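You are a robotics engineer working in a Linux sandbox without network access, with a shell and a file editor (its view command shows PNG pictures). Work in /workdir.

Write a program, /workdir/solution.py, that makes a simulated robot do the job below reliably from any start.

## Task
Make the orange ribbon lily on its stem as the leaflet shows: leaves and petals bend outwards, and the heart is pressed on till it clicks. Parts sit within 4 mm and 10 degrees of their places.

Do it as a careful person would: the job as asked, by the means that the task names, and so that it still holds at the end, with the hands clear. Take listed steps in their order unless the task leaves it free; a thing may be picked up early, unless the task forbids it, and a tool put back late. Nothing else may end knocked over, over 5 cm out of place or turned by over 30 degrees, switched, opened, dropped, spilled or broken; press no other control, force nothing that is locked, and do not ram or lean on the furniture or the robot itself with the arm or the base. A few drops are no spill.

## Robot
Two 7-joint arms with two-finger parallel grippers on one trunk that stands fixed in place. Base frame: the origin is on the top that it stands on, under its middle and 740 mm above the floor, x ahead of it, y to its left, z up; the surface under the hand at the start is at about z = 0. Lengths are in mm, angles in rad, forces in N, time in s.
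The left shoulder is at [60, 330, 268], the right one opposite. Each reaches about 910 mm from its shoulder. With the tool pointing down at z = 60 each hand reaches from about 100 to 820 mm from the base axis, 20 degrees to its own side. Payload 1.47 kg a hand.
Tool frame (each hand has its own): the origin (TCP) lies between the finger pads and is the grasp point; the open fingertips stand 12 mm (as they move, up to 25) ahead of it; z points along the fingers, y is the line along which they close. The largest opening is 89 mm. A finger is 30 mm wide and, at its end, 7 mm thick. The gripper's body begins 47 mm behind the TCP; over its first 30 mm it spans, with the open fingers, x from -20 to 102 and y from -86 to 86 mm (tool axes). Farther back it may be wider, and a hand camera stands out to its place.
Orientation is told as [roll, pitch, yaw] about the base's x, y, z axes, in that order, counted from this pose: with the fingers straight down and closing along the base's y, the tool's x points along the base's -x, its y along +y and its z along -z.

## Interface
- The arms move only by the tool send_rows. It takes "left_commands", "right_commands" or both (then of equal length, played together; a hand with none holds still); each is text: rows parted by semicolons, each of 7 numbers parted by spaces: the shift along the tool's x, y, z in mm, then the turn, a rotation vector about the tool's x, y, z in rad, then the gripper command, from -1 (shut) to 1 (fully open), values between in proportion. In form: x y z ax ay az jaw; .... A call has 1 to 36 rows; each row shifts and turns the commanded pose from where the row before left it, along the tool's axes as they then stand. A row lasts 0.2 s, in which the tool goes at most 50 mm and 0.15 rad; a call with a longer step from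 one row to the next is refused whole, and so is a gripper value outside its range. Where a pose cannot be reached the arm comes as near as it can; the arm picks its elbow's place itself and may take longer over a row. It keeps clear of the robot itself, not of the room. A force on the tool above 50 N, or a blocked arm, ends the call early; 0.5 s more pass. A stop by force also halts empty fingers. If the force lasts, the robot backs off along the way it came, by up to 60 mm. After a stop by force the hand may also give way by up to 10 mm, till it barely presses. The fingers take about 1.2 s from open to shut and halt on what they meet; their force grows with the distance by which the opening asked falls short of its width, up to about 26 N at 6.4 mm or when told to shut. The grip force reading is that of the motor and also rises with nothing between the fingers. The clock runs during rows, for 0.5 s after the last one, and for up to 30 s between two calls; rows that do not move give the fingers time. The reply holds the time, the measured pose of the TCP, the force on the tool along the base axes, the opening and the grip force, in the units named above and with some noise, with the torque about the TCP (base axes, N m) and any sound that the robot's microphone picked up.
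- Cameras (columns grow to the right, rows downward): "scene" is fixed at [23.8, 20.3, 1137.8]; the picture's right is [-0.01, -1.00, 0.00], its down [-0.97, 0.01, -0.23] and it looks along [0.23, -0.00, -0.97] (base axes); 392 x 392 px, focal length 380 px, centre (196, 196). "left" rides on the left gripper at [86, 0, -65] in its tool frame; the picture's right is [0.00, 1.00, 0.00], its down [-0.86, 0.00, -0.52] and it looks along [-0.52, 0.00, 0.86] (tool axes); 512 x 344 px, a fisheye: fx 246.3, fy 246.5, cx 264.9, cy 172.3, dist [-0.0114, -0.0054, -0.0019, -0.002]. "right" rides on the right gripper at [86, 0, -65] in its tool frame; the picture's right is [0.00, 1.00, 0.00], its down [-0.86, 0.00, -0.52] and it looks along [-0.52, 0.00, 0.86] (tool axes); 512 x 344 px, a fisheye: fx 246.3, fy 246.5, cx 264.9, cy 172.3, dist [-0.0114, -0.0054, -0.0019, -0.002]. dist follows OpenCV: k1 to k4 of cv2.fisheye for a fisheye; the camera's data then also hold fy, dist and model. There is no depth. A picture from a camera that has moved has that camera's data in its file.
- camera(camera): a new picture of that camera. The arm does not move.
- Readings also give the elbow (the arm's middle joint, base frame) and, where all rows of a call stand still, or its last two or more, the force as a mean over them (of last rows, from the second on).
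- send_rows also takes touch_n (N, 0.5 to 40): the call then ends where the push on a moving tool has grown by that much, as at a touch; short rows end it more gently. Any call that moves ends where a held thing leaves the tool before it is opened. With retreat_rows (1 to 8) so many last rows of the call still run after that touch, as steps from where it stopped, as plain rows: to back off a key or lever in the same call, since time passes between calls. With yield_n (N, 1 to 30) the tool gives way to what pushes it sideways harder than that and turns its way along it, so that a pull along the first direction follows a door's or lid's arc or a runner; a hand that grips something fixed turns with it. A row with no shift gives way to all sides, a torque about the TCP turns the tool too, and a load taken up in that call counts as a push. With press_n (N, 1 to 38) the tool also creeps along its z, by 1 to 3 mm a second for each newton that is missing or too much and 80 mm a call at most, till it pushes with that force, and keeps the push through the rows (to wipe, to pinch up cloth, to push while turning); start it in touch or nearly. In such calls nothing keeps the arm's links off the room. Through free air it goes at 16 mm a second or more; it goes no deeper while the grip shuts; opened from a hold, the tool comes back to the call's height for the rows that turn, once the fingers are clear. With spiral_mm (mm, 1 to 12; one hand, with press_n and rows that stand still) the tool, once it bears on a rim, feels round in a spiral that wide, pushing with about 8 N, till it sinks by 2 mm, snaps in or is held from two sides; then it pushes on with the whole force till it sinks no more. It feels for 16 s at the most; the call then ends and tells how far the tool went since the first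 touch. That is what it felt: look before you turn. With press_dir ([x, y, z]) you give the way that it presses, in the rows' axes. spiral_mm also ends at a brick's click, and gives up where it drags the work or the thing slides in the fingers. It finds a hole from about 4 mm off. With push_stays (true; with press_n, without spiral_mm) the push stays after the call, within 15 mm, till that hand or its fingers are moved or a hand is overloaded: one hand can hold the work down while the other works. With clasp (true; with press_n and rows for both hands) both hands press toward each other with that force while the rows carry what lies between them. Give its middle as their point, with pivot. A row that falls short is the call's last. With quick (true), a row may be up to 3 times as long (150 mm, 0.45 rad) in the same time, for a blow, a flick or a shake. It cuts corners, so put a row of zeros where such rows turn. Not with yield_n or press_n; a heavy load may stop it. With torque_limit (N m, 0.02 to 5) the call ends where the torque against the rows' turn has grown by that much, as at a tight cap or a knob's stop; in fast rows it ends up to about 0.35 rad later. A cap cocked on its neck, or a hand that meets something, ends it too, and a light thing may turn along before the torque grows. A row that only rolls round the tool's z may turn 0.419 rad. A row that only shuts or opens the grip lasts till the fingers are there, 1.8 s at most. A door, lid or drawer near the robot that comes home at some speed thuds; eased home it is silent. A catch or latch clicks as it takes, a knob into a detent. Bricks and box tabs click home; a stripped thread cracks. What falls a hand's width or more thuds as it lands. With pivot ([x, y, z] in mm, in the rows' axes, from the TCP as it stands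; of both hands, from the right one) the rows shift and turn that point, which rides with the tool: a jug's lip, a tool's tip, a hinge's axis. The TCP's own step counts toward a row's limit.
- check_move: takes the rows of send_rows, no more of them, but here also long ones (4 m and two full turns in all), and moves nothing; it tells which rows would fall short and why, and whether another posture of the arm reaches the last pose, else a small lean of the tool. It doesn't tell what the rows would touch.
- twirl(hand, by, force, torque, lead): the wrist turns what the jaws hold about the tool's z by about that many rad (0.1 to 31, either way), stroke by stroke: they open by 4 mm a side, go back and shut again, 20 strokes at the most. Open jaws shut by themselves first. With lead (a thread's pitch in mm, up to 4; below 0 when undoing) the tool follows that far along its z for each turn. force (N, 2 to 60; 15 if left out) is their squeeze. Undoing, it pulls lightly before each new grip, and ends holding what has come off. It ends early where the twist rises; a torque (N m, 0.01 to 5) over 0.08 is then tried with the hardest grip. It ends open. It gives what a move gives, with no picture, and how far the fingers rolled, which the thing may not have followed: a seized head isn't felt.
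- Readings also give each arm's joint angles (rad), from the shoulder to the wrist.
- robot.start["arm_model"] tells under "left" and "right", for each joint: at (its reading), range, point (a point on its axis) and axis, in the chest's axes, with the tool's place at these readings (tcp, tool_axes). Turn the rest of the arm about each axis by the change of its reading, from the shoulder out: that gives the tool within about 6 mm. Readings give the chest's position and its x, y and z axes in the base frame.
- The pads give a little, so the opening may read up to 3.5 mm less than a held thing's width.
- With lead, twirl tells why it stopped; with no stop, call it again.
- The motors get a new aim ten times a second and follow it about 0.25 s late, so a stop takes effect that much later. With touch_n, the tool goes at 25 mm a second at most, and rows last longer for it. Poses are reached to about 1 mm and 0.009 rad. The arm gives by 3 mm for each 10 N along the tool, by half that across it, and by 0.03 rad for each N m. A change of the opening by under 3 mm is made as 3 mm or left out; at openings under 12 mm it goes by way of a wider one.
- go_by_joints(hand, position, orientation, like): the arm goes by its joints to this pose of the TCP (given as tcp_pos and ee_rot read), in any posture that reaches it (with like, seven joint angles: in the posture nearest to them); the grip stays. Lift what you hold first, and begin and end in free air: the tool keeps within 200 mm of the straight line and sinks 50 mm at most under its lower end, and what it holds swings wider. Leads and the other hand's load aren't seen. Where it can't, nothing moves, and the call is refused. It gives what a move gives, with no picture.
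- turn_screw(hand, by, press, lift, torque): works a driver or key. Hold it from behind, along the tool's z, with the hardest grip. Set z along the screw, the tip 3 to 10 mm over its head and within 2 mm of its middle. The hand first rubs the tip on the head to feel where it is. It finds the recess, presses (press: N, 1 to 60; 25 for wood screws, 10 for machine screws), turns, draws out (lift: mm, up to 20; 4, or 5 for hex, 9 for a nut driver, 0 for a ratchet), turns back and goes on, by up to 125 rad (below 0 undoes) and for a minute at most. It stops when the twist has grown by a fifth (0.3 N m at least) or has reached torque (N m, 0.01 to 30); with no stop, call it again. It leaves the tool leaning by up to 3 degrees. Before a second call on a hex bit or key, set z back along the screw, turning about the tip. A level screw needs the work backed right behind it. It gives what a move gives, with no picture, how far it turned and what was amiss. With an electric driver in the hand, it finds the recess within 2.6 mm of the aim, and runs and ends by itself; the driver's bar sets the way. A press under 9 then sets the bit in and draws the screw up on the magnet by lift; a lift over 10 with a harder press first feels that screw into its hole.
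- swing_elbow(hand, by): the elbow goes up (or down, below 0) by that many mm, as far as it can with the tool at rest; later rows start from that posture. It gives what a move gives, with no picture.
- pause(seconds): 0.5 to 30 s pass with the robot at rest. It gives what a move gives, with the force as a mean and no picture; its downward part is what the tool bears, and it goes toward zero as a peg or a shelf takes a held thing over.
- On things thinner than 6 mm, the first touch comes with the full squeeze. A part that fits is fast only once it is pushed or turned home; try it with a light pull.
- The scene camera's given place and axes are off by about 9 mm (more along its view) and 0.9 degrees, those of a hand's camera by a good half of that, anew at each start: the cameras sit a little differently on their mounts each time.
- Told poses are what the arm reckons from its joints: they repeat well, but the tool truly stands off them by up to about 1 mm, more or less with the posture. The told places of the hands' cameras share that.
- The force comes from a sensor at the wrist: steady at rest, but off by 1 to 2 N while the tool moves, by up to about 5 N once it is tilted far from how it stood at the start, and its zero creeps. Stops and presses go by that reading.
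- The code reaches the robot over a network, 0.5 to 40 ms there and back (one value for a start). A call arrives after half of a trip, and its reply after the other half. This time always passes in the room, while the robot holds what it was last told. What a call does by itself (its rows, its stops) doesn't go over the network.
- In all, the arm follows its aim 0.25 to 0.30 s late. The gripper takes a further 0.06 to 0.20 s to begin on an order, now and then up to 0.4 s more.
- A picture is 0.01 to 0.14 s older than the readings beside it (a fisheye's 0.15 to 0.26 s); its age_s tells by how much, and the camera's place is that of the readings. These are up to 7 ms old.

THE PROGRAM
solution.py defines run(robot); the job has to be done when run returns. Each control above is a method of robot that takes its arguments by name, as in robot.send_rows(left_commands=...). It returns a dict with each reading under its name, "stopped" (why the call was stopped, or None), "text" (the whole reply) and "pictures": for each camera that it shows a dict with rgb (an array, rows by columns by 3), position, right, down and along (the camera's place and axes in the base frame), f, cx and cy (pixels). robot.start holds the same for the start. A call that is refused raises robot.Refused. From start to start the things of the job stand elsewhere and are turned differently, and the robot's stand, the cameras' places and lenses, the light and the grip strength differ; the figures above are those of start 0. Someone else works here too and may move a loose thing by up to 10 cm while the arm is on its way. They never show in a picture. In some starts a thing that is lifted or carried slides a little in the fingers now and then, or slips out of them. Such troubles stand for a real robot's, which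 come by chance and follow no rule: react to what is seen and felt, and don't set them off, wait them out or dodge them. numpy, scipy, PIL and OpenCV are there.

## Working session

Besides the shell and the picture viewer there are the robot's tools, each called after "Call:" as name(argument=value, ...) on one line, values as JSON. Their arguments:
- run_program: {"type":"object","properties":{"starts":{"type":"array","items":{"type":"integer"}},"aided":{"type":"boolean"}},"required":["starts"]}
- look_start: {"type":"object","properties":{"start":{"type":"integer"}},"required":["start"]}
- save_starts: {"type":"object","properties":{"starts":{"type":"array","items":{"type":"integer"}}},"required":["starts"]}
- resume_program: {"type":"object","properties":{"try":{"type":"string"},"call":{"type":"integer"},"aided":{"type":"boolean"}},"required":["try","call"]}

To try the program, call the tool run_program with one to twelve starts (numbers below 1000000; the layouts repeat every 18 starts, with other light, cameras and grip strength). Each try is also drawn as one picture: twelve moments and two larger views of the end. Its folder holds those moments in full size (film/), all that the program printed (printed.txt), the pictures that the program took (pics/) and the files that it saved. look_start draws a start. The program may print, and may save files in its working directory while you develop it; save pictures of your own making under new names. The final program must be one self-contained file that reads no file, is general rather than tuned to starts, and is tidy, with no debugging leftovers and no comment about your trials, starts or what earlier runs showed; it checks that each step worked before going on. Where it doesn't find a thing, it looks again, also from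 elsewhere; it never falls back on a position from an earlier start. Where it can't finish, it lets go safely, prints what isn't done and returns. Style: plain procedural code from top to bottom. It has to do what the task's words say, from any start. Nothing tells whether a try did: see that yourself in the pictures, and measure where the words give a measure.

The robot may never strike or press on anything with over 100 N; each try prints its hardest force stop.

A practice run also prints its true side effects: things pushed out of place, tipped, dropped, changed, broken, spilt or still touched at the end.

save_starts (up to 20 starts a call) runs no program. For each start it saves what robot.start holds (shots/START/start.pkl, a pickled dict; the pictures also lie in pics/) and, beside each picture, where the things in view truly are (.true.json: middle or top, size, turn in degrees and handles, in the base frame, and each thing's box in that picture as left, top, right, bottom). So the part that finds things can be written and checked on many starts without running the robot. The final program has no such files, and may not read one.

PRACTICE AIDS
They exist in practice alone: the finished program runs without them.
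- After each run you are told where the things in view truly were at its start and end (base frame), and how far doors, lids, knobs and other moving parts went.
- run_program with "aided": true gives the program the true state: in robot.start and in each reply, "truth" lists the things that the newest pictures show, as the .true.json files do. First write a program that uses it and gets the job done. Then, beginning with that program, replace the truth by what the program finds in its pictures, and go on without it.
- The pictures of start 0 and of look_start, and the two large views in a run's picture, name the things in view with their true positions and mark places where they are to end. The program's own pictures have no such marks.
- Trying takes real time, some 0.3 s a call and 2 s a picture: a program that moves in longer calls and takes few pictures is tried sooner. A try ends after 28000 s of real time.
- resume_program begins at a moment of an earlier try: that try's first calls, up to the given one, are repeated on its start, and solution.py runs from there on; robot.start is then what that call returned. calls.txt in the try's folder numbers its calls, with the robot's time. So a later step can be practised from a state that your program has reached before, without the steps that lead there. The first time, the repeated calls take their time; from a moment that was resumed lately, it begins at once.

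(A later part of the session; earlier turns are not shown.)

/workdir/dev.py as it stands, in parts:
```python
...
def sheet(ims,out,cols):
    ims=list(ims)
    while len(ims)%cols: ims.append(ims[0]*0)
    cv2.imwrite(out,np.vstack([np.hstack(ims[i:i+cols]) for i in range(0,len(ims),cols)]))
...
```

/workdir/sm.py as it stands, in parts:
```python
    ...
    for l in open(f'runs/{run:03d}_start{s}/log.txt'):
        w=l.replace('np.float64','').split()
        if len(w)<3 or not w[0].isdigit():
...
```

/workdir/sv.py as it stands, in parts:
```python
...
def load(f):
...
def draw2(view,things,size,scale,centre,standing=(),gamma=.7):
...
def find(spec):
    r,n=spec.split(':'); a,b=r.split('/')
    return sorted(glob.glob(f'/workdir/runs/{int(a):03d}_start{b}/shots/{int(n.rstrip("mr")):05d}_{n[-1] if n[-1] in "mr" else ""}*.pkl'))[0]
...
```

Call:
run_program(starts=[49,50,55,51,52,54,41])

```text
start 49: the program ran to its end; ended at 3826 s after 2060 calls; force stops 0; side effects: none; picture: runs/031_start49/film.png
truly, at the start (base frame, mm): flower pot middle [324.0, -83.0, 86.0], turned -79.0 degrees; long satin leaf middle [77.0, -138.0, 2.0], turned 15.0 degrees; long satin leaf middle [421.0, -329.0, 41.0], turned 1.0 degrees; short satin leaf middle [412.0, -387.0, 25.0], turned 1.0 degrees; short satin leaf middle [512.0, -507.0, 3.0], turned 33.0 degrees; large petal ring middle [337.0, 86.0, 7.0], turned 173.0 degrees; wide satin petal middle [462.0, 320.0, 8.0], turned -156.0 degrees; wide satin petal middle [322.0, 228.0, 30.0], turned -8.0 degrees; wide satin petal middle [572.0, 187.0, 1.0], turned -69.0 degrees; wide satin petal middle [241.0, 49.0, 1.0], turned 39.0 degrees; wide satin petal middle [471.0, -15.0, 1.0],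 turned -41.0 degrees; wide satin petal middle [313.0, 340.0, 8.0], turned -131.0 degrees; small petal ring middle [237.0, 375.0, 7.0], turned 98.0 degrees; upright satin petal middle [353.0, -516.0, 2.0], turned -22.0 degrees; upright satin petal middle [317.0, -330.0, 38.0], turned 1.0 degrees; upright satin petal middle [317.0, -388.0, 38.0], turned 1.0 degrees
truly, at the end (base frame, mm): flower pot middle [324.0, -83.0, 86.0], turned -79.0 degrees; long satin leaf middle [314.0, -32.0, 80.0], turned 101.0 degrees; long satin leaf middle [334.0, -135.0, 80.0], turned -79.0 degrees; short satin leaf middle [295.0, -89.0, 96.0], turned -169.0 degrees; short satin leaf middle [353.0, -78.0, 96.0], turned 11.0 degrees; large petal ring middle [324.0, -83.0, 142.0], turned 160.0 degrees; wide satin petal middle [462.0, 320.0, 8.0], turned -156.0 degrees; wide satin petal middle [322.0, 228.0, 30.0], turned -8.0 degrees; wide satin petal middle [572.0, 187.0, 1.0], turned -69.0 degrees; wide satin petal middle [241.0, 49.0, 1.0], turned 39.0 degrees; wide satin petal middle [471.0, -15.0, 1.0], turned -41.0 degrees; wide satin petal middle [313.0, 340.0, 8.0], turned -131.0 degrees; small petal ring middle [299.0, -117.0, 47.0], turned 100.0 degrees; upright satin petal middle [353.0, -516.0, 2.0], turned -22.0 degrees; upright satin petal middle [317.0, -330.0, 38.0], turned 1.0 degrees; upright satin petal middle [318.0, -388.0, 38.0], turned 1.0 degrees
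Not done: small ring, wide petal, wide petal, wide petal, wide petal, wide petal, wide petal, upright petal, upright petal, upright petal, upright petal, heart, press the heart home, check the flower
refused 2 of 721 home 5 rounds 25 calls 2058 real 3327

start 50: the program ran to its end; ended at 6382 s after 3603 calls; force stops 0; side effects: none; picture: runs/031_start50/film.png
truly, at the start (base frame, mm): flower pot middle [320.0, 20.0, 86.0], turned -90.0 degrees; long satin leaf middle [197.0, -66.0, 2.0], turned -120.0 degrees; long satin leaf middle [427.0, -221.0, 41.0], turned 0.0 degrees; short satin leaf middle [417.0, -279.0, 25.0], turned 0.0 degrees; short satin leaf middle [360.0, -448.0, 3.0], turned 93.0 degrees; large petal ring middle [448.0, 178.0, 21.0], turned -140.0 degrees; wide satin petal middle [172.0, 200.0, 1.0], turned -15.0 degrees; wide satin petal middle [347.0, 290.0, 30.0], turned 0.0 degrees; wide satin petal middle [362.0, 457.0, 1.0], turned 159.0 degrees; wide satin petal middle [289.0, 147.0, 8.0], turned 70.0 degrees; wide satin petal middle [201.0, 103.0, 1.0], turned -15.0 degrees; wide satin petal middle [201.0, 337.0, 1.0], turned 73.0 degrees; small petal ring middle [251.0, 436.0, 7.0], turned 151.0 degrees; upright satin petal middle [89.0, -202.0, 2.0], turned 48.0 degrees; upright satin petal middle [323.0, -221.0, 38.0], turned 0.0 degrees; upright satin petal middle [323.0, -279.0, 38.0], turned 0.0 degrees
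truly, at the end (base frame, mm): flower pot middle [320.0, 20.0, 86.0], turned -90.0 degrees; long satin leaf middle [320.0, 72.0, 80.0], turned 90.0 degrees; long satin leaf middle [320.0, -32.0, 80.0], turned -90.0 degrees; short satin leaf middle [291.0, 20.0, 96.0], turned 180.0 degrees; short satin leaf middle [349.0, 20.0, 96.0], turned 0.0 degrees; large petal ring middle [320.0, 20.0, 142.0], turned 150.0 degrees; wide satin petal middle [321.0, 66.0, 163.0], turned 90.0 degrees; wide satin petal middle [281.0, 43.0, 163.0], turned 150.0 degrees; wide satin petal middle [360.0, 43.0, 163.0], turned 30.0 degrees; wide satin petal middle [280.0, -2.0, 163.0], turned -150.0 degrees; wide satin petal middle [360.0, -2.0, 163.0], turned -30.0 degrees; wide satin petal middle [320.0, -25.0, 163.0], turned -90.0 degrees; small petal ring middle [320.0, 20.0, 155.0], turned 90.0 degrees; upright satin petal middle [313.0, -23.0, 177.0], turned -109.0 degrees; upright satin petal middle [336.0, 36.0, 185.0], turned 45.0 degrees; upright satin petal middle [348.0, 27.0, 172.0], turned 19.0 degrees
Not done: upright petal, upright petal, heart, press the heart home, check the flower
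refused 20 of 1250 home 14 rounds 41 calls 3583 real 5105

start 55: the program ran to its end; ended at 6026 s after 3547 calls; force stops 0; side effects: none; picture: runs/031_start55/film.png
truly, at the start (base frame, mm): flower pot middle [319.0, -30.0, 86.0], turned 66.0 degrees; long satin leaf middle [294.0, -159.0, 2.0], turned 37.0 degrees; long satin leaf middle [427.0, -271.0, 41.0], turned 0.0 degrees; short satin leaf middle [417.0, -329.0, 25.0], turned 0.0 degrees; short satin leaf middle [382.0, -530.0, 3.0], turned 85.0 degrees; large petal ring middle [348.0, 138.0, 21.0], turned -47.0 degrees; wide satin petal middle [169.0, 42.0, 1.0], turned -64.0 degrees; wide satin petal middle [347.0, 240.0, 30.0], turned 0.0 degrees; wide satin petal middle [562.0, 270.0, 1.0], turned 78.0 degrees; wide satin petal middle [293.0, 419.0, 1.0], turned 104.0 degrees; wide satin petal middle [111.0, 138.0, 1.0], turned 170.0 degrees; wide satin petal middle [419.0, 132.0, 8.0], turned 135.0 degrees; small petal ring middle [257.0, 332.0, 21.0], turned -180.0 degrees; upright satin petal middle [200.0, -342.0, 9.0], turned -121.0 degrees; upright satin petal middle [323.0, -271.0, 38.0], turned 0.0 degrees; upright satin petal middle [323.0, -329.0, 38.0], turned 0.0 degrees
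truly, at the end (base frame, mm): flower pot middle [319.0, -30.0, 86.0], turned 66.0 degrees; long satin leaf middle [340.0, 18.0, 80.0], turned 66.0 degrees; long satin leaf middle [298.0, -78.0, 80.0], turned -114.0 degrees; short satin leaf middle [346.0, -42.0, 96.0], turned -24.0 degrees; short satin leaf middle [292.0, -18.0, 96.0], turned 156.0 degrees; large petal ring middle [319.0, -30.0, 142.0], turned -173.0 degrees; wide satin petal middle [274.0, -36.0, 163.0], turned -173.0 degrees; wide satin petal middle [291.0, 6.0, 163.0], turned 127.0 degrees; wide satin petal middle [301.0, -72.0, 163.0], turned -113.0 degrees; wide satin petal middle [364.0, -24.0, 163.0], turned 7.0 degrees; wide satin petal middle [347.0, -66.0, 163.0], turned -53.0 degrees; wide satin petal middle [336.0, 12.0, 163.0], turned 67.0 degrees; small petal ring middle [319.0, -30.0, 155.0], turned -113.0 degrees; upright satin petal middle [327.0, -51.0, 185.0], turned -68.0 degrees; upright satin petal middle [310.0, -9.0, 185.0], turned 112.0 degrees; upright satin petal middle [298.0, -39.0, 185.0], turned -158.0 degrees
Not done: upright petal, heart, press the heart home, check the flower
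refused 13 of 1229 home 15 rounds 38 calls 3534 real 4901

start 51: the program ran to its end; ended at 6495 s after 3535 calls; force stops 0; side effects: none; picture: runs/031_start51/film.png
truly, at the start (base frame, mm): flower pot middle [320.0, 70.0, 86.0], turned -90.0 degrees; long satin leaf middle [484.0, -78.0, 2.0], turned 149.0 degrees; long satin leaf middle [427.0, -171.0, 41.0], turned 0.0 degrees; short satin leaf middle [417.0, -229.0, 25.0], turned 0.0 degrees; short satin leaf middle [67.0, -55.0, 3.0], turned 177.0 degrees; large petal ring middle [275.0, 279.0, 21.0], turned -49.0 degrees; wide satin petal middle [430.0, 448.0, 8.0], turned -24.0 degrees; wide satin petal middle [347.0, 340.0, 30.0], turned 0.0 degrees; wide satin petal middle [191.0, 169.0, 1.0], turned 115.0 degrees; wide satin petal middle [488.0, 248.0, 8.0], turned 97.0 degrees; wide satin petal middle [80.0, 160.0, 1.0], turned 25.0 degrees; wide satin petal middle [394.0, 182.0, 1.0], turned 31.0 degrees; small petal ring middle [209.0, 471.0, 7.0], turned -39.0 degrees; upright satin petal middle [289.0, 189.0, 2.0], turned 71.0 degrees; upright satin petal middle [323.0, -171.0, 38.0], turned 0.0 degrees; upright satin petal middle [323.0, -229.0, 38.0], turned 0.0 degrees
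truly, at the end (base frame, mm): flower pot middle [317.0, 61.0, 86.0], turned -87.0 degrees; long satin leaf middle [315.0, 113.0, 80.0], turned 93.0 degrees; long satin leaf middle [320.0, 9.0, 80.0], turned -87.0 degrees; short satin leaf middle [288.0, 59.0, 96.0], turned -177.0 degrees; short satin leaf middle [346.0, 62.0, 96.0], turned 3.0 degrees; large petal ring middle [317.0, 61.0, 142.0], turned 154.0 degrees; wide satin petal middle [321.0, 18.0, 166.0], turned -86.0 degrees; wide satin petal middle [358.0, 41.0, 163.0], turned -26.0 degrees; wide satin petal middle [277.0, 82.0, 164.0], turned 154.0 degrees; wide satin petal middle [314.0, 106.0, 163.0], turned 94.0 degrees; wide satin petal middle [279.0, 35.0, 163.0], turned -147.0 degrees; wide satin petal middle [355.0, 86.0, 163.0], turned 34.0 degrees; small petal ring middle [317.0, 61.0, 155.0], turned 92.0 degrees; upright satin petal middle [335.0, 47.0, 185.0], turned -43.0 degrees; upright satin petal middle [296.0, 43.0, 165.0], turned -167.0 degrees; upright satin petal middle [300.0, 46.0, 185.0], turned -133.0 degrees
Not done: wide petal, upright petal, heart, press the heart home, check the flower
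refused 25 of 1200 home 14 rounds 42 calls 3510 real 5914

start 52: the program ran to its end; ended at 5898 s after 3463 calls; force stops 0; side effects: none; picture: runs/031_start52/film.png
truly, at the start (base frame, mm): flower pot middle [330.0, 62.0, 86.0], turned -86.0 degrees; long satin leaf middle [147.0, -195.0, 2.0], turned -75.0 degrees; long satin leaf middle [377.0, -171.0, 41.0], turned 0.0 degrees; short satin leaf middle [367.0, -229.0, 25.0], turned 0.0 degrees; short satin leaf middle [288.0, -408.0, 3.0], turned 157.0 degrees; large petal ring middle [165.0, 471.0, 14.0], turned 100.0 degrees; wide satin petal middle [531.0, 393.0, 1.0], turned 67.0 degrees; wide satin petal middle [298.0, 340.0, 29.0], turned 0.0 degrees; wide satin petal middle [107.0, 196.0, 1.0], turned 68.0 degrees; wide satin petal middle [363.0, 527.0, 1.0], turned -135.0 degrees; wide satin petal middle [454.0, 462.0, 1.0], turned -53.0 degrees; wide satin petal middle [335.0, 179.0, 1.0], turned -166.0 degrees; small petal ring middle [384.0, 390.0, 21.0], turned 178.0 degrees; upright satin petal middle [92.0, -62.0, 2.0], turned 156.0 degrees; upright satin petal middle [273.0, -171.0, 38.0], turned 0.0 degrees; upright satin petal middle [273.0, -229.0, 38.0], turned 0.0 degrees
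truly, at the end (base frame, mm): flower pot middle [330.0, 62.0, 86.0], turned -86.0 degrees; long satin leaf middle [326.0, 114.0, 80.0], turned 94.0 degrees; long satin leaf middle [334.0, 10.0, 80.0], turned -86.0 degrees; short satin leaf middle [359.0, 64.0, 96.0], turned 4.0 degrees; short satin leaf middle [301.0, 60.0, 96.0], turned -176.0 degrees; large petal ring middle [330.0, 62.0, 142.0], turned -141.0 degrees; wide satin petal middle [336.0, 16.0, 163.0], turned -81.0 degrees; wide satin petal middle [366.0, 90.0, 163.0], turned 39.0 degrees; wide satin petal middle [373.0, 45.0, 163.0], turned -21.0 degrees; wide satin petal middle [298.0, 65.0, 57.0], turned 104.0 degrees; wide satin petal middle [295.0, 33.0, 163.0], turned -141.0 degrees; wide satin petal middle [288.0, 79.0, 163.0], turned 159.0 degrees; small petal ring middle [330.0, 62.0, 155.0], turned 96.0 degrees; upright satin petal middle [92.0, -62.0, 2.0], turned 156.0 degrees; upright satin petal middle [274.0, -171.0, 38.0], turned 0.0 degrees; upright satin petal middle [274.0, -229.0, 38.0], turned 0.0 degrees
Not done: wide petal, upright petal, upright petal, upright petal, upright petal, heart, press the heart home, check the flower
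refused 14 of 1209 home 11 rounds 33 calls 3449 real 4577

start 54: the program ran to its end; ended at 5963 s after 3217 calls; force stops 0; side effects: none; picture: runs/031_start54/film.png
truly, at the start (base frame, mm): flower pot middle [292.0, 78.0, 86.0], turned -78.0 degrees; long satin leaf middle [501.0, -248.0, 2.0], turned -56.0 degrees; long satin leaf middle [377.0, -171.0, 41.0], turned 0.0 degrees; short satin leaf middle [367.0, -229.0, 25.0], turned 0.0 degrees; short satin leaf middle [300.0, -429.0, 3.0], turned 147.0 degrees; large petal ring middle [186.0, 359.0, 21.0], turned 92.0 degrees; wide satin petal middle [357.0, 496.0, 1.0], turned -154.0 degrees; wide satin petal middle [288.0, 312.0, 29.0], turned 9.0 degrees; wide satin petal middle [415.0, 270.0, 9.0], turned -157.0 degrees; wide satin petal middle [178.0, 200.0, 6.0], turned -54.0 degrees; wide satin petal middle [288.0, 188.0, 3.0], turned 157.0 degrees; wide satin petal middle [140.0, 474.0, 1.0], turned -160.0 degrees; small petal ring middle [127.0, 0.0, 7.0], turned 14.0 degrees; upright satin petal middle [82.0, -98.0, 2.0], turned -52.0 degrees; upright satin petal middle [273.0, -171.0, 38.0], turned 0.0 degrees; upright satin petal middle [273.0, -229.0, 38.0], turned 0.0 degrees
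truly, at the end (base frame, mm): flower pot middle [292.0, 78.0, 86.0], turned -78.0 degrees; long satin leaf middle [281.0, 129.0, 80.0], turned 102.0 degrees; long satin leaf middle [302.0, 27.0, 80.0], turned -78.0 degrees; short satin leaf middle [320.0, 83.0, 96.0], turned 12.0 degrees; short satin leaf middle [263.0, 72.0, 96.0], turned -168.0 degrees; large petal ring middle [292.0, 78.0, 142.0], turned -77.0 degrees; wide satin petal middle [303.0, 34.0, 163.0], turned -77.0 degrees; wide satin petal middle [335.0, 65.0, 163.0], turned -17.0 degrees; wide satin petal middle [258.0, 47.0, 163.0], turned -136.0 degrees; wide satin petal middle [325.0, 109.0, 163.0], turned 43.0 degrees; wide satin petal middle [280.0, 122.0, 163.0], turned 103.0 degrees; wide satin petal middle [248.0, 91.0, 163.0], turned 164.0 degrees; small petal ring middle [292.0, 78.0, 155.0], turned 101.0 degrees; upright satin petal middle [311.0, 66.0, 185.0], turned -34.0 degrees; upright satin petal middle [280.0, 58.0, 185.0], turned -124.0 degrees; upright satin petal middle [304.0, 97.0, 185.0], turned 56.0 degrees
The lily is finished.
refused 17 of 1059 home 17 rounds 42 calls 3200 real 5217

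start 41: the program ran to its end; ended at 3857 s after 2205 calls; force stops 0; side effects: none; picture: runs/031_start41/film.png
truly, at the start (base frame, mm): flower pot middle [324.0, 68.0, 86.0], turned 10.0 degrees; long satin leaf middle [512.0, -124.0, 2.0], turned -36.0 degrees; long satin leaf middle [427.0, -121.0, 41.0], turned 0.0 degrees; short satin leaf middle [417.0, -179.0, 25.0], turned 0.0 degrees; short satin leaf middle [499.0, -61.0, 4.0], turned 158.0 degrees; large petal ring middle [204.0, 371.0, 14.0], turned 176.0 degrees; wide satin petal middle [62.0, 431.0, 1.0], turned -23.0 degrees; wide satin petal middle [339.0, 326.0, 30.0], turned -90.0 degrees; wide satin petal middle [618.0, 465.0, 1.0], turned -77.0 degrees; wide satin petal middle [368.0, 557.0, 1.0], turned 165.0 degrees; wide satin petal middle [168.0, 194.0, 1.0], turned -30.0 degrees; wide satin petal middle [398.0, 207.0, 1.0], turned 9.0 degrees; small petal ring middle [423.0, 474.0, 21.0], turned -81.0 degrees; upright satin petal middle [143.0, 12.0, 2.0], turned 15.0 degrees; upright satin petal middle [323.0, -121.0, 38.0], turned 0.0 degrees; upright satin petal middle [323.0, -179.0, 38.0], turned 0.0 degrees
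truly, at the end (base frame, mm): flower pot middle [324.0, 68.0, 86.0], turned 10.0 degrees; long satin leaf middle [375.0, 77.0, 80.0], turned 9.0 degrees; long satin leaf middle [272.0, 59.0, 80.0], turned -170.0 degrees; short satin leaf middle [319.0, 97.0, 96.0], turned 99.0 degrees; short satin leaf middle [329.0, 39.0, 96.0], turned -80.0 degrees; large petal ring middle [324.0, 68.0, 142.0], turned -51.0 degrees; wide satin petal middle [352.0, 33.0, 163.0], turned -51.0 degrees; wide satin petal middle [349.0, 316.0, 31.0], turned -86.0 degrees; wide satin petal middle [308.0, 25.0, 163.0], turned -111.0 degrees; wide satin petal middle [295.0, 103.0, 163.0], turned 129.0 degrees; wide satin petal middle [368.0, 76.0, 163.0], turned 9.0 degrees; wide satin petal middle [340.0, 111.0, 163.0], turned 69.0 degrees; small petal ring middle [324.0, 68.0, 155.0], turned -171.0 degrees; upright satin petal middle [143.0, 12.0, 2.0], turned 15.0 degrees; upright satin petal middle [323.0, -121.0, 38.0], turned 0.0 degrees; upright satin petal middle [323.0, -179.0, 38.0], turned 0.0 degrees
enough
refused 6 of 652 home 11 rounds 41 calls 2199 real 3344
```

```bash
cd /workdir; python sm.py 31 | cut -c1-2300 | fold -w 250
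```

```text
== 41 clean 10 | 455 lr TESTDROP SLIP | 514 lr refit0.24 | 533 STOCK .74 .81 .76 .69 .16 | 756 sr f f f .61 | 852 wp noway:grip | 1004 wp TESTDROP thud, thud SLIP | 1144 wp^ FAST | 1177 wp noway:grip | 1190 wp^ FAST | 1217 wp noway:grip | 1345 wp^ FA
ST | 1376 wp noway:grip | 1391 wp^ FAST | 1422 wp noway:grip | 1451 wp^ FAST | 1479 STOCK .75 .8 .84 .7 .82 .85 .85 .74 .25 .17 | 1591 wp noway:grip | 1608 wp^ FAST | 1638 wp noway:grip | 1651 wp^ FAST | 1803 wp^ FAST | 1833 wp^ FAST | 1861 wp^ FAST 
| 1888 wp^ FAST | 1915 wp^ FAST | 1942 STOCK .75 .8 .84 .68 .85 .82 .87 .77 .81 .33 | 2056 wp^ FAST | 2087 wp^ FAST | 2116 wp^ FAST | 2144 wp^ FAST | 2172 wp^ FAST
== 49 clean 5 | 551 sr TESTDROP thud SLIP | 610 sr noplan slide | 641 sr refit0.3 | 656 STOCK .7 .8 .8 .69 .29 | 765 sr refit0.29 | 782 STOCK .7 .82 .8 .69 .31 | 889 STOCK .67 .8 .83 .65 .29 | 1002 STOCK .67 .81 .84 .64 .3 | 1114 sr refit0.3 | 1130 S
TOCK .67 .8 .84 .64 .27 | 1237 STOCK .68 .79 .84 .67 .29 | 1347 STOCK .72 .8 .8 .7 .27 | 1459 sr refit0.38 | 1475 STOCK .69 .8 .8 .72 .29 | 1580 sr refit0.33 | 1596 STOCK .68 .82 .8 .69 .29 | 1704 STOCK .68 .8 .82 .7 .28 | 1817 STOCK .7 .81 .8 .7 .29
 | 1929 sr refit0.32 | 1945 STOCK .68 .81 .84 .66 .3
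== 50 clean 13 | 376 sl^ f .51 .76 | 555 sr STOP(left) thud SLIP | 595 sr HO TESTDROP thud SLIP | 931 wp noway:grip | 1044 wp TESTDROP thud, thud SLIP | 1175 wp noway:grip | 1426 up noway:grip | 1545 up^ TESTDROP SLIP | 1689 up noway:grip | 1702 up n
oway:grip | 1730 up refit0.0 | 1747 STOCK .77 .78 .84 .8 .79 .77 .87 .87 .87 .68 .81 .69 .29 .23 | 1860 up HO TESTDROP SLIP | 1952 STOCK .78 .75 .68 .84 .78 .79 .84 .84 .87 .68 .83 .7 .28 .23 | 2065 STOCK .79 .75 .69 .83 .76 .79 .84 .84 .86 .68 .81 .
73 .29 .25 | 2177 STOCK .76 .76 .69 .84 .74 .77 .86 .84 .84 .65 .81 .71 .27 .27 | 2295 STOCK .78 .76 .69 .85 .75 .77 .87 .84 .85 .68 .83 .71 .29 .22 | 2411 STOCK .74 .77 .68 .84 .79 .79 .87 .83 .85 .68 .8 .71 .29 .23 | 2526 STOCK .82 .81 .73 .85 .81 
.83 .84 .83 .83 .66 .87 .68 .27 .26 | 2641 STOCK .79 .74 .71 .8 .75 .77 .86 .82 .85 .69 .81 .69 .27 .27 | 2758 up refit0.37 | 2768 STOCK .77 .74 .67 .86 .78 .78 .87 .83 .85 .68 .82 .7 .26 .22 | 2882 STOCK .79 .77 .68 .83 .8 .79 .86 .83 .86 .67 .83 .7
 .3 .25 | 2999 STOCK .77 .75 .69 .84 .76 .77 .86 .82 .86 .69 .8 .72 .29 .25 | 3119 STOCK .76 .78 .69 .83 .79 .77 .87 .82 .84 .67 .82 .72 .24 .21 | 3234 STOCK .76 .77 .65 .8 .76 .78 .84 .83 .86 .68 .82 .71 .27 .24 | 3351 STOCK .77 .75 .68 .81 .76 .76 
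.85 .82 .86 .69 .82 .7 .27 .24 | 3464 STOCK .76 .77 .7 .86 .76 .77 .87 .83 .86 .67 .82 .71 .28 .23
== 51 clean 12 | 366 sl^ TESTDROP thud SLIP | 424 sl refit0.58 HO f .73 | 828 wp noHO f .81 | 1006 wp noway:park f .96 | 1205 wp^ TESTDROP thud SLIP | 1372 up HO noway:grip noway:<genexpr> noway:<genexpr> noway:<genexpr> HO noway:grip laid | 1567 up^
 f .62 .75 | 1663 up^ TESTDROP SLIP | 1723 up refit0.0 | 1741 STOCK .77 .82 .77 .87 .79 .76 .82 .86 .68 .85 .68 .8 .28 .2 | 1857 up HO thud noway:park noway:put_in gone:flower0.18 reg0.28 FOLLOW f .54 .65 | 2016 STOCK noway:survey .65 .73 .77 .26 .81
 .55 .76 .14 .68 .87 .71 .84 .88 .11 .13 .25 | 2124 up HO f reg0.44 .92 | 2253 up noplan slide | 2284 up | 2289 STOCK .7 .71 .74 .83 .61 .79 .79 .84 .63 .89 .9 .93 .19 .17 | 2399 STOCK .7 .71 .77 .83 .59 .79 .75 .84 .65 .88 .9 .93 .2 .14 | 2509 up no
plan slide | 2536 up noplan slide | 2565 up noplan slide | 2595 up noplan slide | 2722 STOCK .58 .66 .71 .79 .18 .73 .72 .88 .7 .84 .9 .82 .8 .2 | 2904 STOCK .73 .64 .84 .83 .78 .68 .87 .74 .84 .89 .79 .81 .36 .3 | 3022 wp | 3032 STOCK .73 .62 .84 .8
2 .76 .67 .87 .72 .86 .89 .8 .82 .35 .29 | 3147 wp | 3157 STOCK .73 .62 .82 .83 .75 .67 .87 .72 .84 .89 .8 .81 .3 .27 | 3276 STOCK .62 .53 .69 .77 .73 .7 .86 .69 .84 .78 .68 .72 .45 | 3393 STOCK .66 .55 .72 .77 .75 .7 .86 .71 .82 .77 .69 .72 .4
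== 52 clean 6 | 369 sl^ TESTDROP thud, thud SLIP | 437 sl HO gone:short0.36 HO f .68 | 684 sr f .52 .7 | 775 wp gone:flower0.0 f .83 | 855 wp noHO f .86 | 957 wp TESTDROP thud SLIP | 1077 wp f f f f f f .77 | 1258 wp refit0.11 | 1282 STOCK .69 .76 .8
1 .72 .81 .61 .8 .7 .87 .22 | 1399 STOCK .73 .8 .83 .67 .77 .66 .79 .63 .87 .22 | 1511 STOCK .66 .74 .83 .74 .77 .6 .77 .7 .86 .21 | 1622 STOCK .73 .78 .81 .67 .77 .65 .8 .67 .86 .18 | 1735 STOCK .74 .77 .83 .7 .77 .65 .8 .64 .86 .2 | 1851 STOCK .73 
.77 .81 .67 .78 .65 .79 .65 .86 .18 | 1966 STOCK .72 .78 .82 .7 .77 .64 .8 .65 .85 .19 | 2076 STOCK .73 .79 .82 .7 .79 .66 .79 .66 .85 .19 | 2186 STOCK .72 .79 .81 .7 .77 .67 .79 .65 .86 .21 | 2303 STOCK .73 .79 .83 .73 .78 .68 .79 .66 .86 .17 | 2421
 STOCK .73 .78 .8 .71 .79 .65 .8 .66 .86 .2 | 2535 STOCK .74 .76 .83 .67 .78 .67 .79 .64 .84 .21 | 2650 STOCK .74 .8 .83 .72 .77 .67 .79 .65 .85 .21 | 2763 STOCK .72 .78 .82 .68 .76 .65 .79 .65 .86 .21 | 2873 STOCK .74 .77 .8 .69 .75 .63 .8 .63 .84 .
19 | 2988 STOCK .73 .78 .8 .65 .78 .66 .8 .64 .87 .18 | 3104 STOCK .73 .79 .81 .69 .77 .67 .78 .64 .86 .19 | 3214 STOCK .72 .76 .83 .71 .77 .64 .79 .65 .85 .2 | 3331 STOCK .75 .77 .82 .69 .77 .64 .79 .65 .86 .17
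== 54 clean 15 | 431 lr TESTDROP thud SLIP | 502 lr refit0.0 | 516 STOCK .7 .8 .73 .72 .12 | 627 lr refit0.47 | 641 STOCK .68 .8 .74 .72 .15 | 756 STOCK .66 .8 .75 .72 .09 | 867 lr refit0.57 | 882 STOCK .69 .8 .73 .73 .13 | 992 lr noplan slide | 1014
 lr noplan slide | 1046 lr refit0.47 | 1065 STOCK .72 .8 .73 .71 .14 | 1188 lr refit0.6 | 1205 STOCK .69 .81 .73 .72 .12 | 1315 lr refit0.59 | 1329 STOCK .69 .81 .74 .73 .12 | 1441 lr noplan slide | 1469 STOCK .67 .8 .73 .72 .11 | 1774 wp gone:flower
0.0 noroom f .91 | 2147 wp t HO TESTDROP thud SLIP | 2325 wp refit0.0 | 2342 STOCK .63 .82 .85 .74 .86 .82 .79 .78 .82 .15 | 2858 up^ STOP(left) SLIP | 2993 h noway:grip | 3009 h HO f .42 .7 snap .63 .8 .83 .73 .64 .83 .83 .85 .73 .77 .82 .85 .75 .72
== 55 clean 13 | 364 sl^ TESTDROP thud SLIP | 637 sr refit0.6 f .62 | 727 wp gone:flower0.14 f .88 | 878 wp TESTDROP thud SLIP | 1254 up HO TESTDROP SLIP | 1609 up refit0.0 | 1625 STOCK .68 .82 .68 .8 .8 .67 .82 .88 .77 .65 .9 .81 .74 .26 | 1740 STOC
K .68 .85 .66 .77 .79 .68 .83 .86 .76 .67 .89 .82 .72 .26 | 1855 up refit0.29 | 1868 STOCK .71 .81 .65 .8 .84 .68 .85 .89 .78 .66 .89 .79 .74 .24 | 1986 STOCK .69 .82 .66 .78 .78 .65 .84 .86 .77 .66 .89 .79 .74 .25 | 2102 STOCK .68 .84 .69 .77 .8 .69
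 .82 .86 .76 .62 .88 .8 .71 .25 | 2218 STOCK .67 .83 .66 .78 .79 .68 .84 .86 .76 .62 .88 .8 .72 .25 | 2336 up refit0.3 | 2353 STOCK .68 .85 .68 .8 .77 .65 .84 .86 .77 .66 .87 .79 .74 .23 | 2469 up refit0.29 | 2487 STOCK .71 .82 .66 .8 .83 .7 .81 .85 
.79 .65 .88 .8 .72 .25 | 2602 STOCK .7 .84 .65 .79 .75 .69 .82 .88 .77 .63 .87 .82 .73 .23 | 2718 STOCK .68 .82 .67 .81 .8 .68 .82 .88 .78 .64 .88 .82 .74 .24 | 2837 STOCK .7 .84 .65 .78 .81 .67 .81 .87 .78 .65 .86 .81 .74 .24 | 2955 STOCK .7 .84 .67
 .76 .79 .67 .83 .87 .76 .65 .87 .82 .74 .24 | 3070 STOCK .68 .84 .67 .81 .8 .69 .83 .87 .78 .63 .88 .82 .72 .24 | 3183 STOCK .68 .82 .66 .79 .8 .65 .82 .87 .77 .63 .89 .79 .73 .26 | 3300 STOCK .69 .82 .67 .81 .78 .67 .83 .87 .74 .65 .88 .79 .73 .25 
| 3416 STOCK .68 .81 .7 .82 .8 .68 .81 .85 .77 .65 .88 .82 .7 .23
```

```bash
cd /workdir && sed -n '/^ 1258/,/^ 1399/p' runs/031_start52/log.txt | grep -v "occupant\|no path\|REFUSED" | sed 's/np.float64//g' | cut -c1-170 | head -24; echo; sed -n '/^ 1609/,/^ 1740/p' runs/031_start55/log.txt | grep -v "occupant\|no path\|REFUSED" | sed 's/np.float64//g'| cut -c1-170 | head -24; cat src/h_sight.py | sed -n 1,124p
```

```text
 1258  1959    register 2 0.62 [ 0.14 -0.52  0.04] 1.4
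 1258  1959 PART wide petal [276.83  30.35  50.  ]  2
 1282  2002    heap 1 11 0.5 [328.81  56.57 180.34] False
 1282  2002    heap 1 7 0.5 [313.44  54.4  182.22] False
 1282  2002    heap 1 2 0.5 [364.5  54.  183. ] False
 1282  2002    heap 1 8 0.17 [341.25 -24.38 121.5 ] False
 1282  2004    heap 1 6 0.17 [328.   79.5  95. ] ('wide petal', (0.02), -75, array([316.27,  80.09,  59.05]))
 1282  2004       fresh heap 0.0
 1282  2005    heap 1 2 0.17 [385.5  16.5  93. ] ('wide petal', (0.52), 27, array([368.49,  16.37,  59.53]))
 1282  2005       fresh heap 0.0
 1282  2005    refit wide petal 0.11 [37.47 96.47] [319.04  42.54  24.81]
 1282  2005 STOCK
 1367  2088    register 6 0.65 [0.57 0.11 1.16] 1.6
 1367  2089    heap 1 1043 1.0 [   8.71 -696.32   53.39] ('wide petal', (0.44), 28, array([ -28.96, -699.51,   16.52]))
 1367  2089       fresh heap 0.75
 1367  2090    heap 1 902 1.0 [ 91.73 -66.69   9.33] ('upright petal', (0.95), 420, array([ 91.61, -62.72,  -0.28]))
 1367  2090       fresh heap 0.8
 1367  2092    heap 1 532 1.0 [ 170.38 -147.36   28.49] ('heart', (0.95), 255, array([ 169.86, -147.01,   19.39]))
 1367  2092       fresh heap 0.63
 1367  2094    heap 1 480 1.0 [193.51   6.97   7.46] ('upright petal', (0.79), 342, array([193.28,   3.06,   0.22]))
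 1367  2094       fresh heap 0.67
 1367  2096    heap 1 198 1.0 [ 272.82 -167.84   47.4 ] ('upright petal', (0.85), 259, array([ 273.57, -171.34,   35.47]))
 1367  2096       fresh heap 0.62
 1367  2098    heap 1 143 0.72 [488.55 -93.63  66.07] ('wide petal', (0.32), -13, array([505.33, -93.23,  40.05]))

 1609  2596    register 2 0.7 [ 0.15 -0.07  0.63] 0.4
 1609  2596 PART upright petal [331.26 -40.35  50.  ]  2
 1625  2629    heap 1 31 1.0 [ 374.45 -121.15  111.  ] False
 1625  2629    refit upright petal 0.0 [ 34.61 100.47] [321.05 -49.91  28.25]
 1625  2629 STOCK
 1708  2705    register 6 0.69 [ 0.01  0.31 -0.03] 0.2
 1708  2706    heap 1 427 1.0 [ 527.64 -318.92   10.93] ('heart', (0.97), 378, array([ 534.46, -310.63,    7.39]))
 1708  2706       fresh heap 0.63
 1708  2707    heap 1 162 1.0 [  35.35 -697.09    6.63] ('upright petal', (0.47), 68, array([  45.49, -704.15,   11.47]))
 1708  2707       fresh heap 0.34
 1708  2710    heap 1 55 0.69 [ 520.56 -133.92   67.79] ('upright petal', (0.28), -40, array([ 535.25, -132.84,   44.87]))
 1708  2710       fresh heap 0.97
 1708  2711    heap 1 6 1.0 [  23.5 -682.5   19.5] ('upright petal', (0.35), 8, array([  20.42, -696.66,    3.73]))
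 1708  2711       fresh heap 0.81
 1708  2711    heap 1 2 1.0 [  10.5 -681.    28.5] ('upright petal', (0.41), 32, array([  13.2 , -681.71,   16.64]))
 1708  2711       fresh heap 0.7
 1708  2713    heap 1 78 0.11 [356.96 -44.87 186.42] ('upright petal', (0.37), 18, array([354.28, -37.62, 193.46]))
 1708  2713       fresh heap 0.01
 1708  2714    heap 1 1 0.38 [ 516. -129.   57.] ('upright petal', (0.28), -40, array([ 533.94, -133.48,   47.76]))
 1708  2714       fresh heap 0.84
 1708  2716    heap 1 4 0.14 [347.74 -54.   207.79] ('upright petal', (0.31), -9, array([347.82, -46.91, 193.73]))
 1708  2716       fresh heap 0.1
 1740  2751    register 6 0.71 [-0.05  0.23  0.19] 0.5


# ---------------------------------------------------------------- taking pictures, and calibrating the cameras

def told_camera(picture):
    return frame(picture["position"], picture["along"], picture["right"])


def gripper_triangles(tool, opening, grow=0.5):
    pieces = [box(low - grow, high + grow) for low, high in gripper_boxes(opening)]
    return np.concatenate([apply(tool, V)[F] for V, F, _ in pieces])


def settle(view):
    """Work out where the camera and its gripper were, by the calibration as it stands."""
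    state = STATE[view["hand"]]
    view["camera"] = shifted(view["told"] @ state["error"], state["shift"])
    view["tool"] = view["camera"] @ inverse(mount(view["hand"]))
    view["cover"] = np.concatenate([gripper_triangles(view["tool"], view["opening"])[:12 * 9], view["other gripper"]])
    rows, columns = np.indices(view["rgb"].shape[:2])
    coloured = (view["paint"][..., RED] > 0.5) | (view["paint"][..., GREEN] > 0.9)
    view["open"] = inside_picture(view, np.dstack([columns, rows])) & (coloured | ~silhouette(view, view["cover"], 2))


def look(hand):
    picture = STATE["robot"].camera(camera=hand)["pictures"][hand]
    rgb = picture["rgb"].astype(np.float32)
    view = dict(hand=hand, rgb=rgb, paint=paints(rgb), told=told_camera(picture), slack=0.25,
                opening=reading(hand, "opening"), lens=np.r_[picture["dist"][::-1], 1],
                focal=np.array([picture["f"], picture["fy"]]), centre=np.array([picture["cx"], picture["cy"]]))
    view["other gripper"] = gripper_triangles(tool_now(other(hand)), reading(other(hand), "opening"), 1.0)
    settle(view)
    return view


def features(view):
    bright = (cv2.GaussianBlur(view["rgb"].max(2), (0, 0), 1.5) > 62).astype(np.uint8)
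    square = np.ones((13, 13), np.uint8)
    mask = cv2.erode(cv2.morphologyEx(bright, cv2.MORPH_CLOSE, square), square)
    sift = cv2.SIFT_create(contrastThreshold=0.01, enable_precise_upscale=True)
    spots, codes = sift.detectAndCompute(cv2.cvtColor(view["rgb"].astype(np.uint8), cv2.COLOR_RGB2GRAY), mask)
    keep = [k for k, spot in enumerate(spots) if spot.size < 7]
    ways = rays(view, [spots[k].pt for k in keep])
    return ways, np.sqrt(codes[keep] / codes[keep].sum(1, keepdims=True))


def matched_rays(views):
    """Pairs of views, and pairs of rays of theirs that look at the same spot."""
    found = [features(view) for view in views]
    pairs, ways = [], []
    for i, (a, codes_a) in enumerate(found):
        for j, (b, codes_b) in enumerate(found[:i]):
            alike = codes_a @ codes_b.T
            alike[np.abs(unit(np.cross(views[j]["camera"][:3, 3] - views[i]["camera"][:3, 3], a)) @ b.T) > 0.07] = 0
            second, best = np.sqrt(2 - 2 * np.clip(np.sort(alike, 1)[:, -2:].T, 0, 1))
            partner = alike.argmax(1)
            good = (best < 0.62 * second) & (best < 0.33) & (alike.argmax(0)[partner] == np.arange(len(a)))
            pairs += [(i, j)] * good.sum()
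            ways.append(np.stack([a[good], b[partner[good]]], 1))
    return np.array(pairs), np.concatenate(ways)


def ray_misses(eyes, ways):
    """By how many pixels each pair of rays misses each other."""
    planes = np.cross((eyes[:, 1] - eyes[:, 0])[:, None], ways)
    return 246 * np.sum(planes[:, 0] * ways[:, 1], 1) / np.linalg.norm(planes, axis=(1, 2))


def meeting_points(eyes, ways):
    """Where pairs of rays meet; those that cross too flatly are left out."""
    base, normal = eyes[:, 1] - eyes[:, 0], np.cross(ways[:, 0], ways[:, 1])
    sine = np.sum(normal ** 2, 1)
    along = np.sum(np.cross(base, ways[:, 1]) * normal, 1) / (sine + 1e-9)
    return (eyes[:, 0] + along[:, None] * ways[:, 0])[(sine > 0.04) & (along > 60) & (along < 900)]


def calibrate(views):
    """Find how each camera sits on its hand and how each arm stands to the other; return the spots seen in the room."""
    pairs, ways = matched_rays(views)
    cameras = np.array([view["camera"] for view in views])
    gives = np.r_[np.tile([0.03] * 3 + [15] * 3 + [2] * 3, 2), np.tile([0.001] * 3 + [0.5] * 3, len(views))]
    effect = np.zeros((len(views), 6, len(gives)))
    for k, view in enumerate(views):
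        first = 9 * HANDS.index(view["hand"])
        effect[k, :, first:first + 6] = np.kron(np.eye(2), cameras[k, :3, :3])
        effect[k, 3:, first + 6:first + 9] = np.eye(3)
        effect[k, :, 18 + 6 * k:24 + 6 * k] = np.eye(6)

    def moved(changes):
        turned = times(turn(changes[..., :3].reshape(-1, 3)), ways.reshape(-1, 3))
        return cameras[pairs, :3, 3] + changes[..., 3:], turned.reshape(ways.shape)

    values = np.zeros(len(gives))
    for spread in (5, 3, 2, 1, 0.5, 0.4, 0.3, 0.3):
        changes = (effect @ values)[pairs]
        miss = ray_misses(*moved(changes))
        slopes = np.array([ray_misses(*moved(changes + nudge)) - miss for nudge in 1e-5 * np.eye(12).reshape(12, 2, 6)])
        J = np.einsum("kn,nkp->np", slopes / 1e-5, effect[pairs].reshape(len(pairs), 12, -1))
        weight = 0.5 / (1 + (miss / spread) ** 2) ** 2 / spread ** 2
        values -= np.linalg.solve(J.T @ (J * weight[:, None]) + np.diag(gives ** -2.0),
                                  J.T @ (weight * miss) + values / gives ** 2)
    eyes, turned = moved((effect @ values)[pairs])
    good = np.abs(ray_misses(eyes, turned)) < 0.6
    for hand, found in zip(HANDS, values[:18].reshape(2, 9)):
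        STATE[hand]["error"] = STATE[hand]["error"] @ pose(found[3:6], turn(found[:3]))
        STATE[hand]["shift"] = STATE[hand]["shift"] + found[6:]
    for view, change in zip(views, values[18:].reshape(-1, 6)):
        view["told"] = pose(view["told"][:3, 3] + change[3:], turn(change[:3]) @ view["told"][:3, :3])
        settle(view)
    return meeting_points(eyes[good], turned[good])


def find_fingers(hand, views):
    """Measure where the fingers truly are on the hand; they look the same in all its pictures."""
    opening = views[0]["opening"]
    shape = mesh([box(np.maximum(low, (-15, -99, -99)), high, BLACK) for low, high in gripper_boxes(opening)[:4]])
    shape["crease"][:] = False
    knuckles = gripper_triangles(pose(), opening, 1.5)[12 * 4:12 * 9]
    fingers = dict(kind="fingers", shape=shape, T=pose())
    own = [dict(view, camera=mount(hand), cover=knuckles, slack=0.01) for view in views]
    fit([fingers], own, (8, 6, 6, 4, 4, 3, 2, 2), [(0.01, 0.01, 0.01, 3, 3, 3)])
    STATE[hand]["offset"] = STATE[hand]["offset"] + fingers["T"][:3, 3]
    for view in views:
        settle(view)
```

```bash
cd /workdir && cat src/d_vision.py; ls runs/031_start52/shots | sed -n 30,50p | tr '\n' ' '
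```

```text
# ---------------------------------------------------------------- pictures, and fitting meshes to their edges

# In pixels: how far outside a painted edge it seems to lie, and how far the fringes of the heart stray from its mesh.
EDGE_BIAS, FRINGES = 0.2, 1.4


def project(view, points):
    """Pixels of points of the base frame in a fisheye picture."""
    P = (points - view["camera"][:3, 3]) @ view["camera"][:3, :3]
    r = np.hypot(P[..., 0], P[..., 1]) + 1e-9
    angle = np.arctan2(r, P[..., 2])
    scale = angle * np.polyval(view["lens"], np.minimum(angle, 1.4) ** 2) / r
    return P[..., :2] * scale[..., None] * view["focal"] + view["centre"]


def rays(view, pixels):
    """Directions in the base frame along which these pixels look."""
    xy = (np.asarray(pixels, float) - view["centre"]) / view["focal"]
    r = np.linalg.norm(xy, axis=-1) + 1e-9
    angle = r
    for _ in range(5):
        angle = r / np.polyval(view["lens"], np.minimum(angle, 1.4) ** 2)
    P = np.concatenate([xy * (np.sin(angle) / r)[..., None], np.cos(angle)[..., None]], -1)
    return P @ view["camera"][:3, :3].T


def sample(image, pixels):
    pixels = pixels.astype(np.float32)
    return cv2.remap(image, pixels[..., 0], pixels[..., 1], cv2.INTER_LINEAR, borderMode=cv2.BORDER_REPLICATE)


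def pixel_index(view, points):
    """Row and column of the pixels that show these points; points out of the picture land on its border."""
    height, width = view["rgb"].shape[:2]
    pixels = np.clip(project(view, points) + 0.5, 0, (width - 1, height - 1)).astype(int)
    return pixels[..., 1], pixels[..., 0]


def ramp(value, low, high):
    return np.clip((value - low) / (high - low), 0, 1)


def paints(rgb):
    """For each paint, how much every pixel looks like it."""
    r, g, b = cv2.GaussianBlur(rgb, (0, 0), 0.6).transpose(2, 0, 1)
    red = ramp((r - 2 * g + b) / (r + g + 12), 0.07, 0.2) * ramp(r - g, 10, 22)
    light = np.maximum(r, g)
    ground = cv2.GaussianBlur(cv2.morphologyEx(light, cv2.MORPH_CLOSE, np.ones((15, 15))), (0, 0), 2)
    dark = ramp(light / (ground + 1), 0.72, 0.5) * (1 - red)
    black = np.maximum(ramp(light, 80, 50) * (1 - red), dark)
    green = np.maximum(ramp((g - np.maximum(r, b)) / (g + 12), 0.06, 0.2), 0.85 * dark)
    return np.dstack([0 * r, red, green, black, ramp((r - g) / (r + g + 12), 0.1, 0.2)]).astype(np.float32)


def inside_picture(view, pixels):
    height, width = view["rgb"].shape[:2]
    return (np.all((pixels > 3) & (pixels < (width - 4, height - 4)), -1)
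            & (np.linalg.norm(pixels - view["centre"], axis=-1) < 248))


def crossings(eye, points, triangles):
    """For each line of sight through a point: does it cross a triangle at all, and does it before the point?"""
    result = np.zeros((2, len(points)), bool)
    if not len(triangles) or not len(points):
        return result
    sights, corners = unit(points - eye), triangles - eye
    middles = unit(unit(corners).sum(1))
    spans = np.arccos(np.clip(times(unit(corners), middles).min(1), -1, 1))
    planes = np.cross(corners, np.roll(corners, -1, 1))
    planes /= np.sum(planes[:, 0] * corners[:, 2], 1)[:, None, None] + 1e-9
    for rows in np.array_split(cKDTree(sights).indices, len(points) // 100 + 1):
        P, axis = points[rows] - eye, unit(sights[rows].mean(0))
        cone = np.arccos(np.clip((sights[rows] @ axis).min(), -1, 1))
        near = planes[np.arccos(np.clip(middles @ axis, -1, 1)) < cone + spans + 1e-3]
        u, v, w = (P @ near[:, k].T for k in range(3))
        crossed = (u > 0) & (v > 0) & (w > 0)
        before = u + v + w > 1 + 0.8 / np.linalg.norm(P, axis=1)[:, None]
        result[:, rows] = crossed.any(1), (crossed & before).any(1)
    return result


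def triangles_of(things):
    return np.concatenate([np.zeros((0, 3, 3))] + [apply(T, shape["V"])[shape["F"]] for shape, T in things])


def outline(shape, T, view, cover, alike, spacing):
    """Visible points on the edges of a mesh: in its frame, with their outward directions in the picture, their paints,
    and their worth, which is less in front of triangles of a like colour."""
    eye = view["camera"][:3, 3]
    facing = np.sum(shape["normal"] * (apply(inverse(T), eye) - shape["centroid"]), 1) > 0
    a, b = facing[shape["sides"]].T
    chosen = shape["rim"] | (a != b) | (shape["crease"] & a & b)
    ends = shape["V"][shape["edges"][chosen]]
    face = np.where(a, *shape["sides"].T)[chosen]
    pixels = project(view, apply(T, ends))
    length = np.linalg.norm(pixels[:, 1] - pixels[:, 0], axis=1) + 1e-6
    total = np.cumsum(length)
    along = np.arange(spacing / 2, total[-1], spacing)
    k = np.searchsorted(total, along)
    way = ends[k, 1] - ends[k, 0]
    points = ends[k, 1] - way * ((total[k] - along) / length[k])[:, None]
    world = apply(T, points)
    out = unit(np.cross(way @ T[:3, :3].T, world - eye))
    out *= np.sign(np.sum(out * (world - apply(T, shape["centroid"][face[k]])), 1))[:, None]
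    pixels = project(view, world)
    keep = inside_picture(view, pixels)
    backed, hidden = crossings(eye, world + 0.15 * out, triangles_of([(shape, T)]))
    keep &= ~hidden
    keep[keep] = ~crossings(eye, (world + 0.4 * out)[keep], cover)[1]
    tangent = unit(project(view, apply(T, points + 0.05 * unit(way))) - pixels)
    normal = tangent[:, ::-1] * (1, -1)
    normal *= np.sign(np.sum(normal * (project(view, world + 0.1 * out) - pixels), 1))[:, None]
    faint = crossings(eye, (world + 0.4 * out)[keep], alike)[0]
    paint = np.where(backed[keep] | faint, PLAIN, shape["paint"][face[k[keep]]])
    return points[keep], normal[keep], paint, np.where(faint, 0.3, 1)


def find_edges(view, pixels, normal, paint, reach):
    """Along each normal the likeliest edge within reach: its offset in pixels, and how much to trust it."""
    steps = np.arange(-reach - 2, reach + 2.1, 0.5)
    line = pixels[:, None] + steps[:, None] * normal[:, None]
    side = normal[:, None, ::-1] * (0.7, -0.7)
    colour = (sample(view["rgb"], line + side) + sample(view["rgb"], line - side)) / 2
    slope = np.linalg.norm(colour[:, 4:] - colour[:, :-4] + colour[:, 3:-1] - colour[:, 1:-3], axis=2)
    rows = np.arange(len(pixels))
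    painted = np.dstack([sample(view["paint"][..., :4], line), sample(view["paint"][..., 4], line)])[rows, :, paint]
    leaves = np.clip(painted[:, :-8] - painted[:, 8:], 0, 1)
    before, middle, after = slope[:, 1:-3], slope[:, 2:-2], slope[:, 3:-1]
    trust = np.where(paint[:, None] == PLAIN, 0.5, 0.15 + 0.85 * leaves) * middle / (middle + 40)
    trust *= (middle >= before) & (middle > after) & (middle > 12)
    k = np.argmax(trust * np.exp(-0.5 * (steps[4:-4] / (0.7 * reach)) ** 2), 1)
    before, middle, after = before[rows, k], middle[rows, k], after[rows, k]
    fraction = np.clip(0.5 * (before - after) / (before - 2 * middle + after - 1e-6), -0.5, 0.5)
    return steps[4:-4][k] + 0.5 * fraction, trust[rows, k]


def fit(things, views, reaches, gives, standing=()):
    """Move the things till their edges lie on those in the pictures.

    Each give tells how far a thing may turn about and shift along the base axes (degrees, mm). Every camera may be off
    by its view's slack, and is moved too. Returns for each thing and view the number of edge points that were found and looked for."""
    count = 6 * len(things)
    stiffness = 1 / np.concatenate([*(np.r_[np.radians(give[:3]), give[3:]] for give in gives),
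                                    np.repeat([view["slack"] for view in views], 3)]) ** 2
    total = np.zeros(len(stiffness))
    fixed = triangles_of([(thing["shape"], thing["T"]) for thing in standing])
    seen = np.zeros((len(things), len(views), 2))
    for reach in reaches:
        H, slope = np.diag(stiffness), -stiffness * total
        for i, thing in enumerate(things):
            rest = triangles_of([(rest["shape"], rest["T"]) for rest in things if rest is not thing])
            alike = triangles_of([(near["shape"], near["T"]) for near in standing
                                  if near["shape"].get("colour") == thing["shape"].get("colour") == RED])
            for j, view in enumerate(views):
                cover = np.concatenate([fixed, rest, view["cover"]])
                points, normal, paint, worth = outline(thing["shape"], thing["T"], view, cover, alike, max(1.5, reach / 1.5))
                if not len(points):
                    seen[i, j] = 0
                    continue
                world = apply(thing["T"], points)
                pixels = project(view, world)
                gradient = np.sum((project(view, world + 0.01 * np.eye(3)[:, None]) - pixels) * normal, 2).T / 0.01
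                offset, trust = find_edges(view, pixels - EDGE_BIAS * normal * (paint > 0)[:, None], normal, paint, reach)
                spread = max(0.4, reach / 3)
                weight = trust / (1 + (offset / spread) ** 2) ** 2 / spread ** 2
                if "focus" in thing:
                    weight /= 1 + (np.linalg.norm(points - thing["focus"], axis=1) / 30) ** 4
                J = np.hstack([np.cross(world - middle_of(thing), gradient), gradient, -gradient])
                rows = np.r_[6 * i:6 * i + 6, count + 3 * j:count + 3 * j + 3]
                H[np.ix_(rows, rows)] += J.T @ (J * weight[:, None])
                slope[rows] += J.T @ (weight * offset)
                seen[i, j] = worth @ ((np.abs(offset) < (FRINGES if thing["kind"] == "heart" else 0.8)) & (trust > 0.1)), worth.sum()
        step = np.linalg.solve(H, slope)
        total += step
        for thing, change in zip(things, step[:count].reshape(-1, 6)):
            middle = middle_of(thing)
            thing["T"] = pose(middle + change[3:], turn(change[:3])) @ pose(-middle) @ thing["T"]
        for view, change in zip(views, step[count:].reshape(-1, 3)):
            view["camera"] = shifted(view["camera"], change)
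    if DEBUG: LAST[:] = views
    return seen


def support(seen):
    """The share of a thing's edge points that were found in the pictures."""
    found, sought = seen.reshape(-1, 2).sum(0)
    return found / (sought + 5)


def silhouette(view, triangles, grow=0):
    """The pixels that these triangles cover."""
    image = np.zeros(view["rgb"].shape[:2], np.uint8)
    ahead = unit(triangles - view["camera"][:3, 3]) @ view["camera"][:3, 2] > 0.15
    for corners in np.round(8 * project(view, triangles[ahead.all(1)])).astype(np.int32):
        cv2.fillConvexPoly(image, corners, 1, shift=3)
    return cv2.dilate(image, cv2.getStructuringElement(cv2.MORPH_ELLIPSE, (2 * grow + 1,) * 2)) > 0
00911_refit.pkl 00932_measure.pkl 00957_sits.pkl 00969_refit.pkl 01023_refit.pkl 01056_measure.pkl 01077_sits.pkl 01091_refit.pkl 01124_measure.pkl 01189_sits.pkl 01203_refit.pkl 01233_measure.pkl 01258_sits.pkl 01282_refit.pkl 01399_inspect.pkl 01511_inspect.pkl 01622_inspect.pkl 01735_inspect.pkl 01851_inspect.pkl 01966_inspect.pkl 02076_inspect.pkl 
```

```bash
cd /workdir && cat > q8.py <<'E'
from sv import *
rows=[]
for spec,c in [('31/52:1399',(298,65,57)),('31/55:1740',(319,-30,170)),('31/49:765',(299,-117,47)),('31/50:2065',(320,20,175))]:
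    views,things,standing,_=load(find(spec))
    rows+=[cv2.resize(draw2(v,[],70,2,c),(250,250)) for v in views[:6]]+[np.zeros((250,250,3),np.uint8)]*(6-len(views))
sheet(rows,'v/a.png',6)
E
python q8.py
```

```text
(no output)
```

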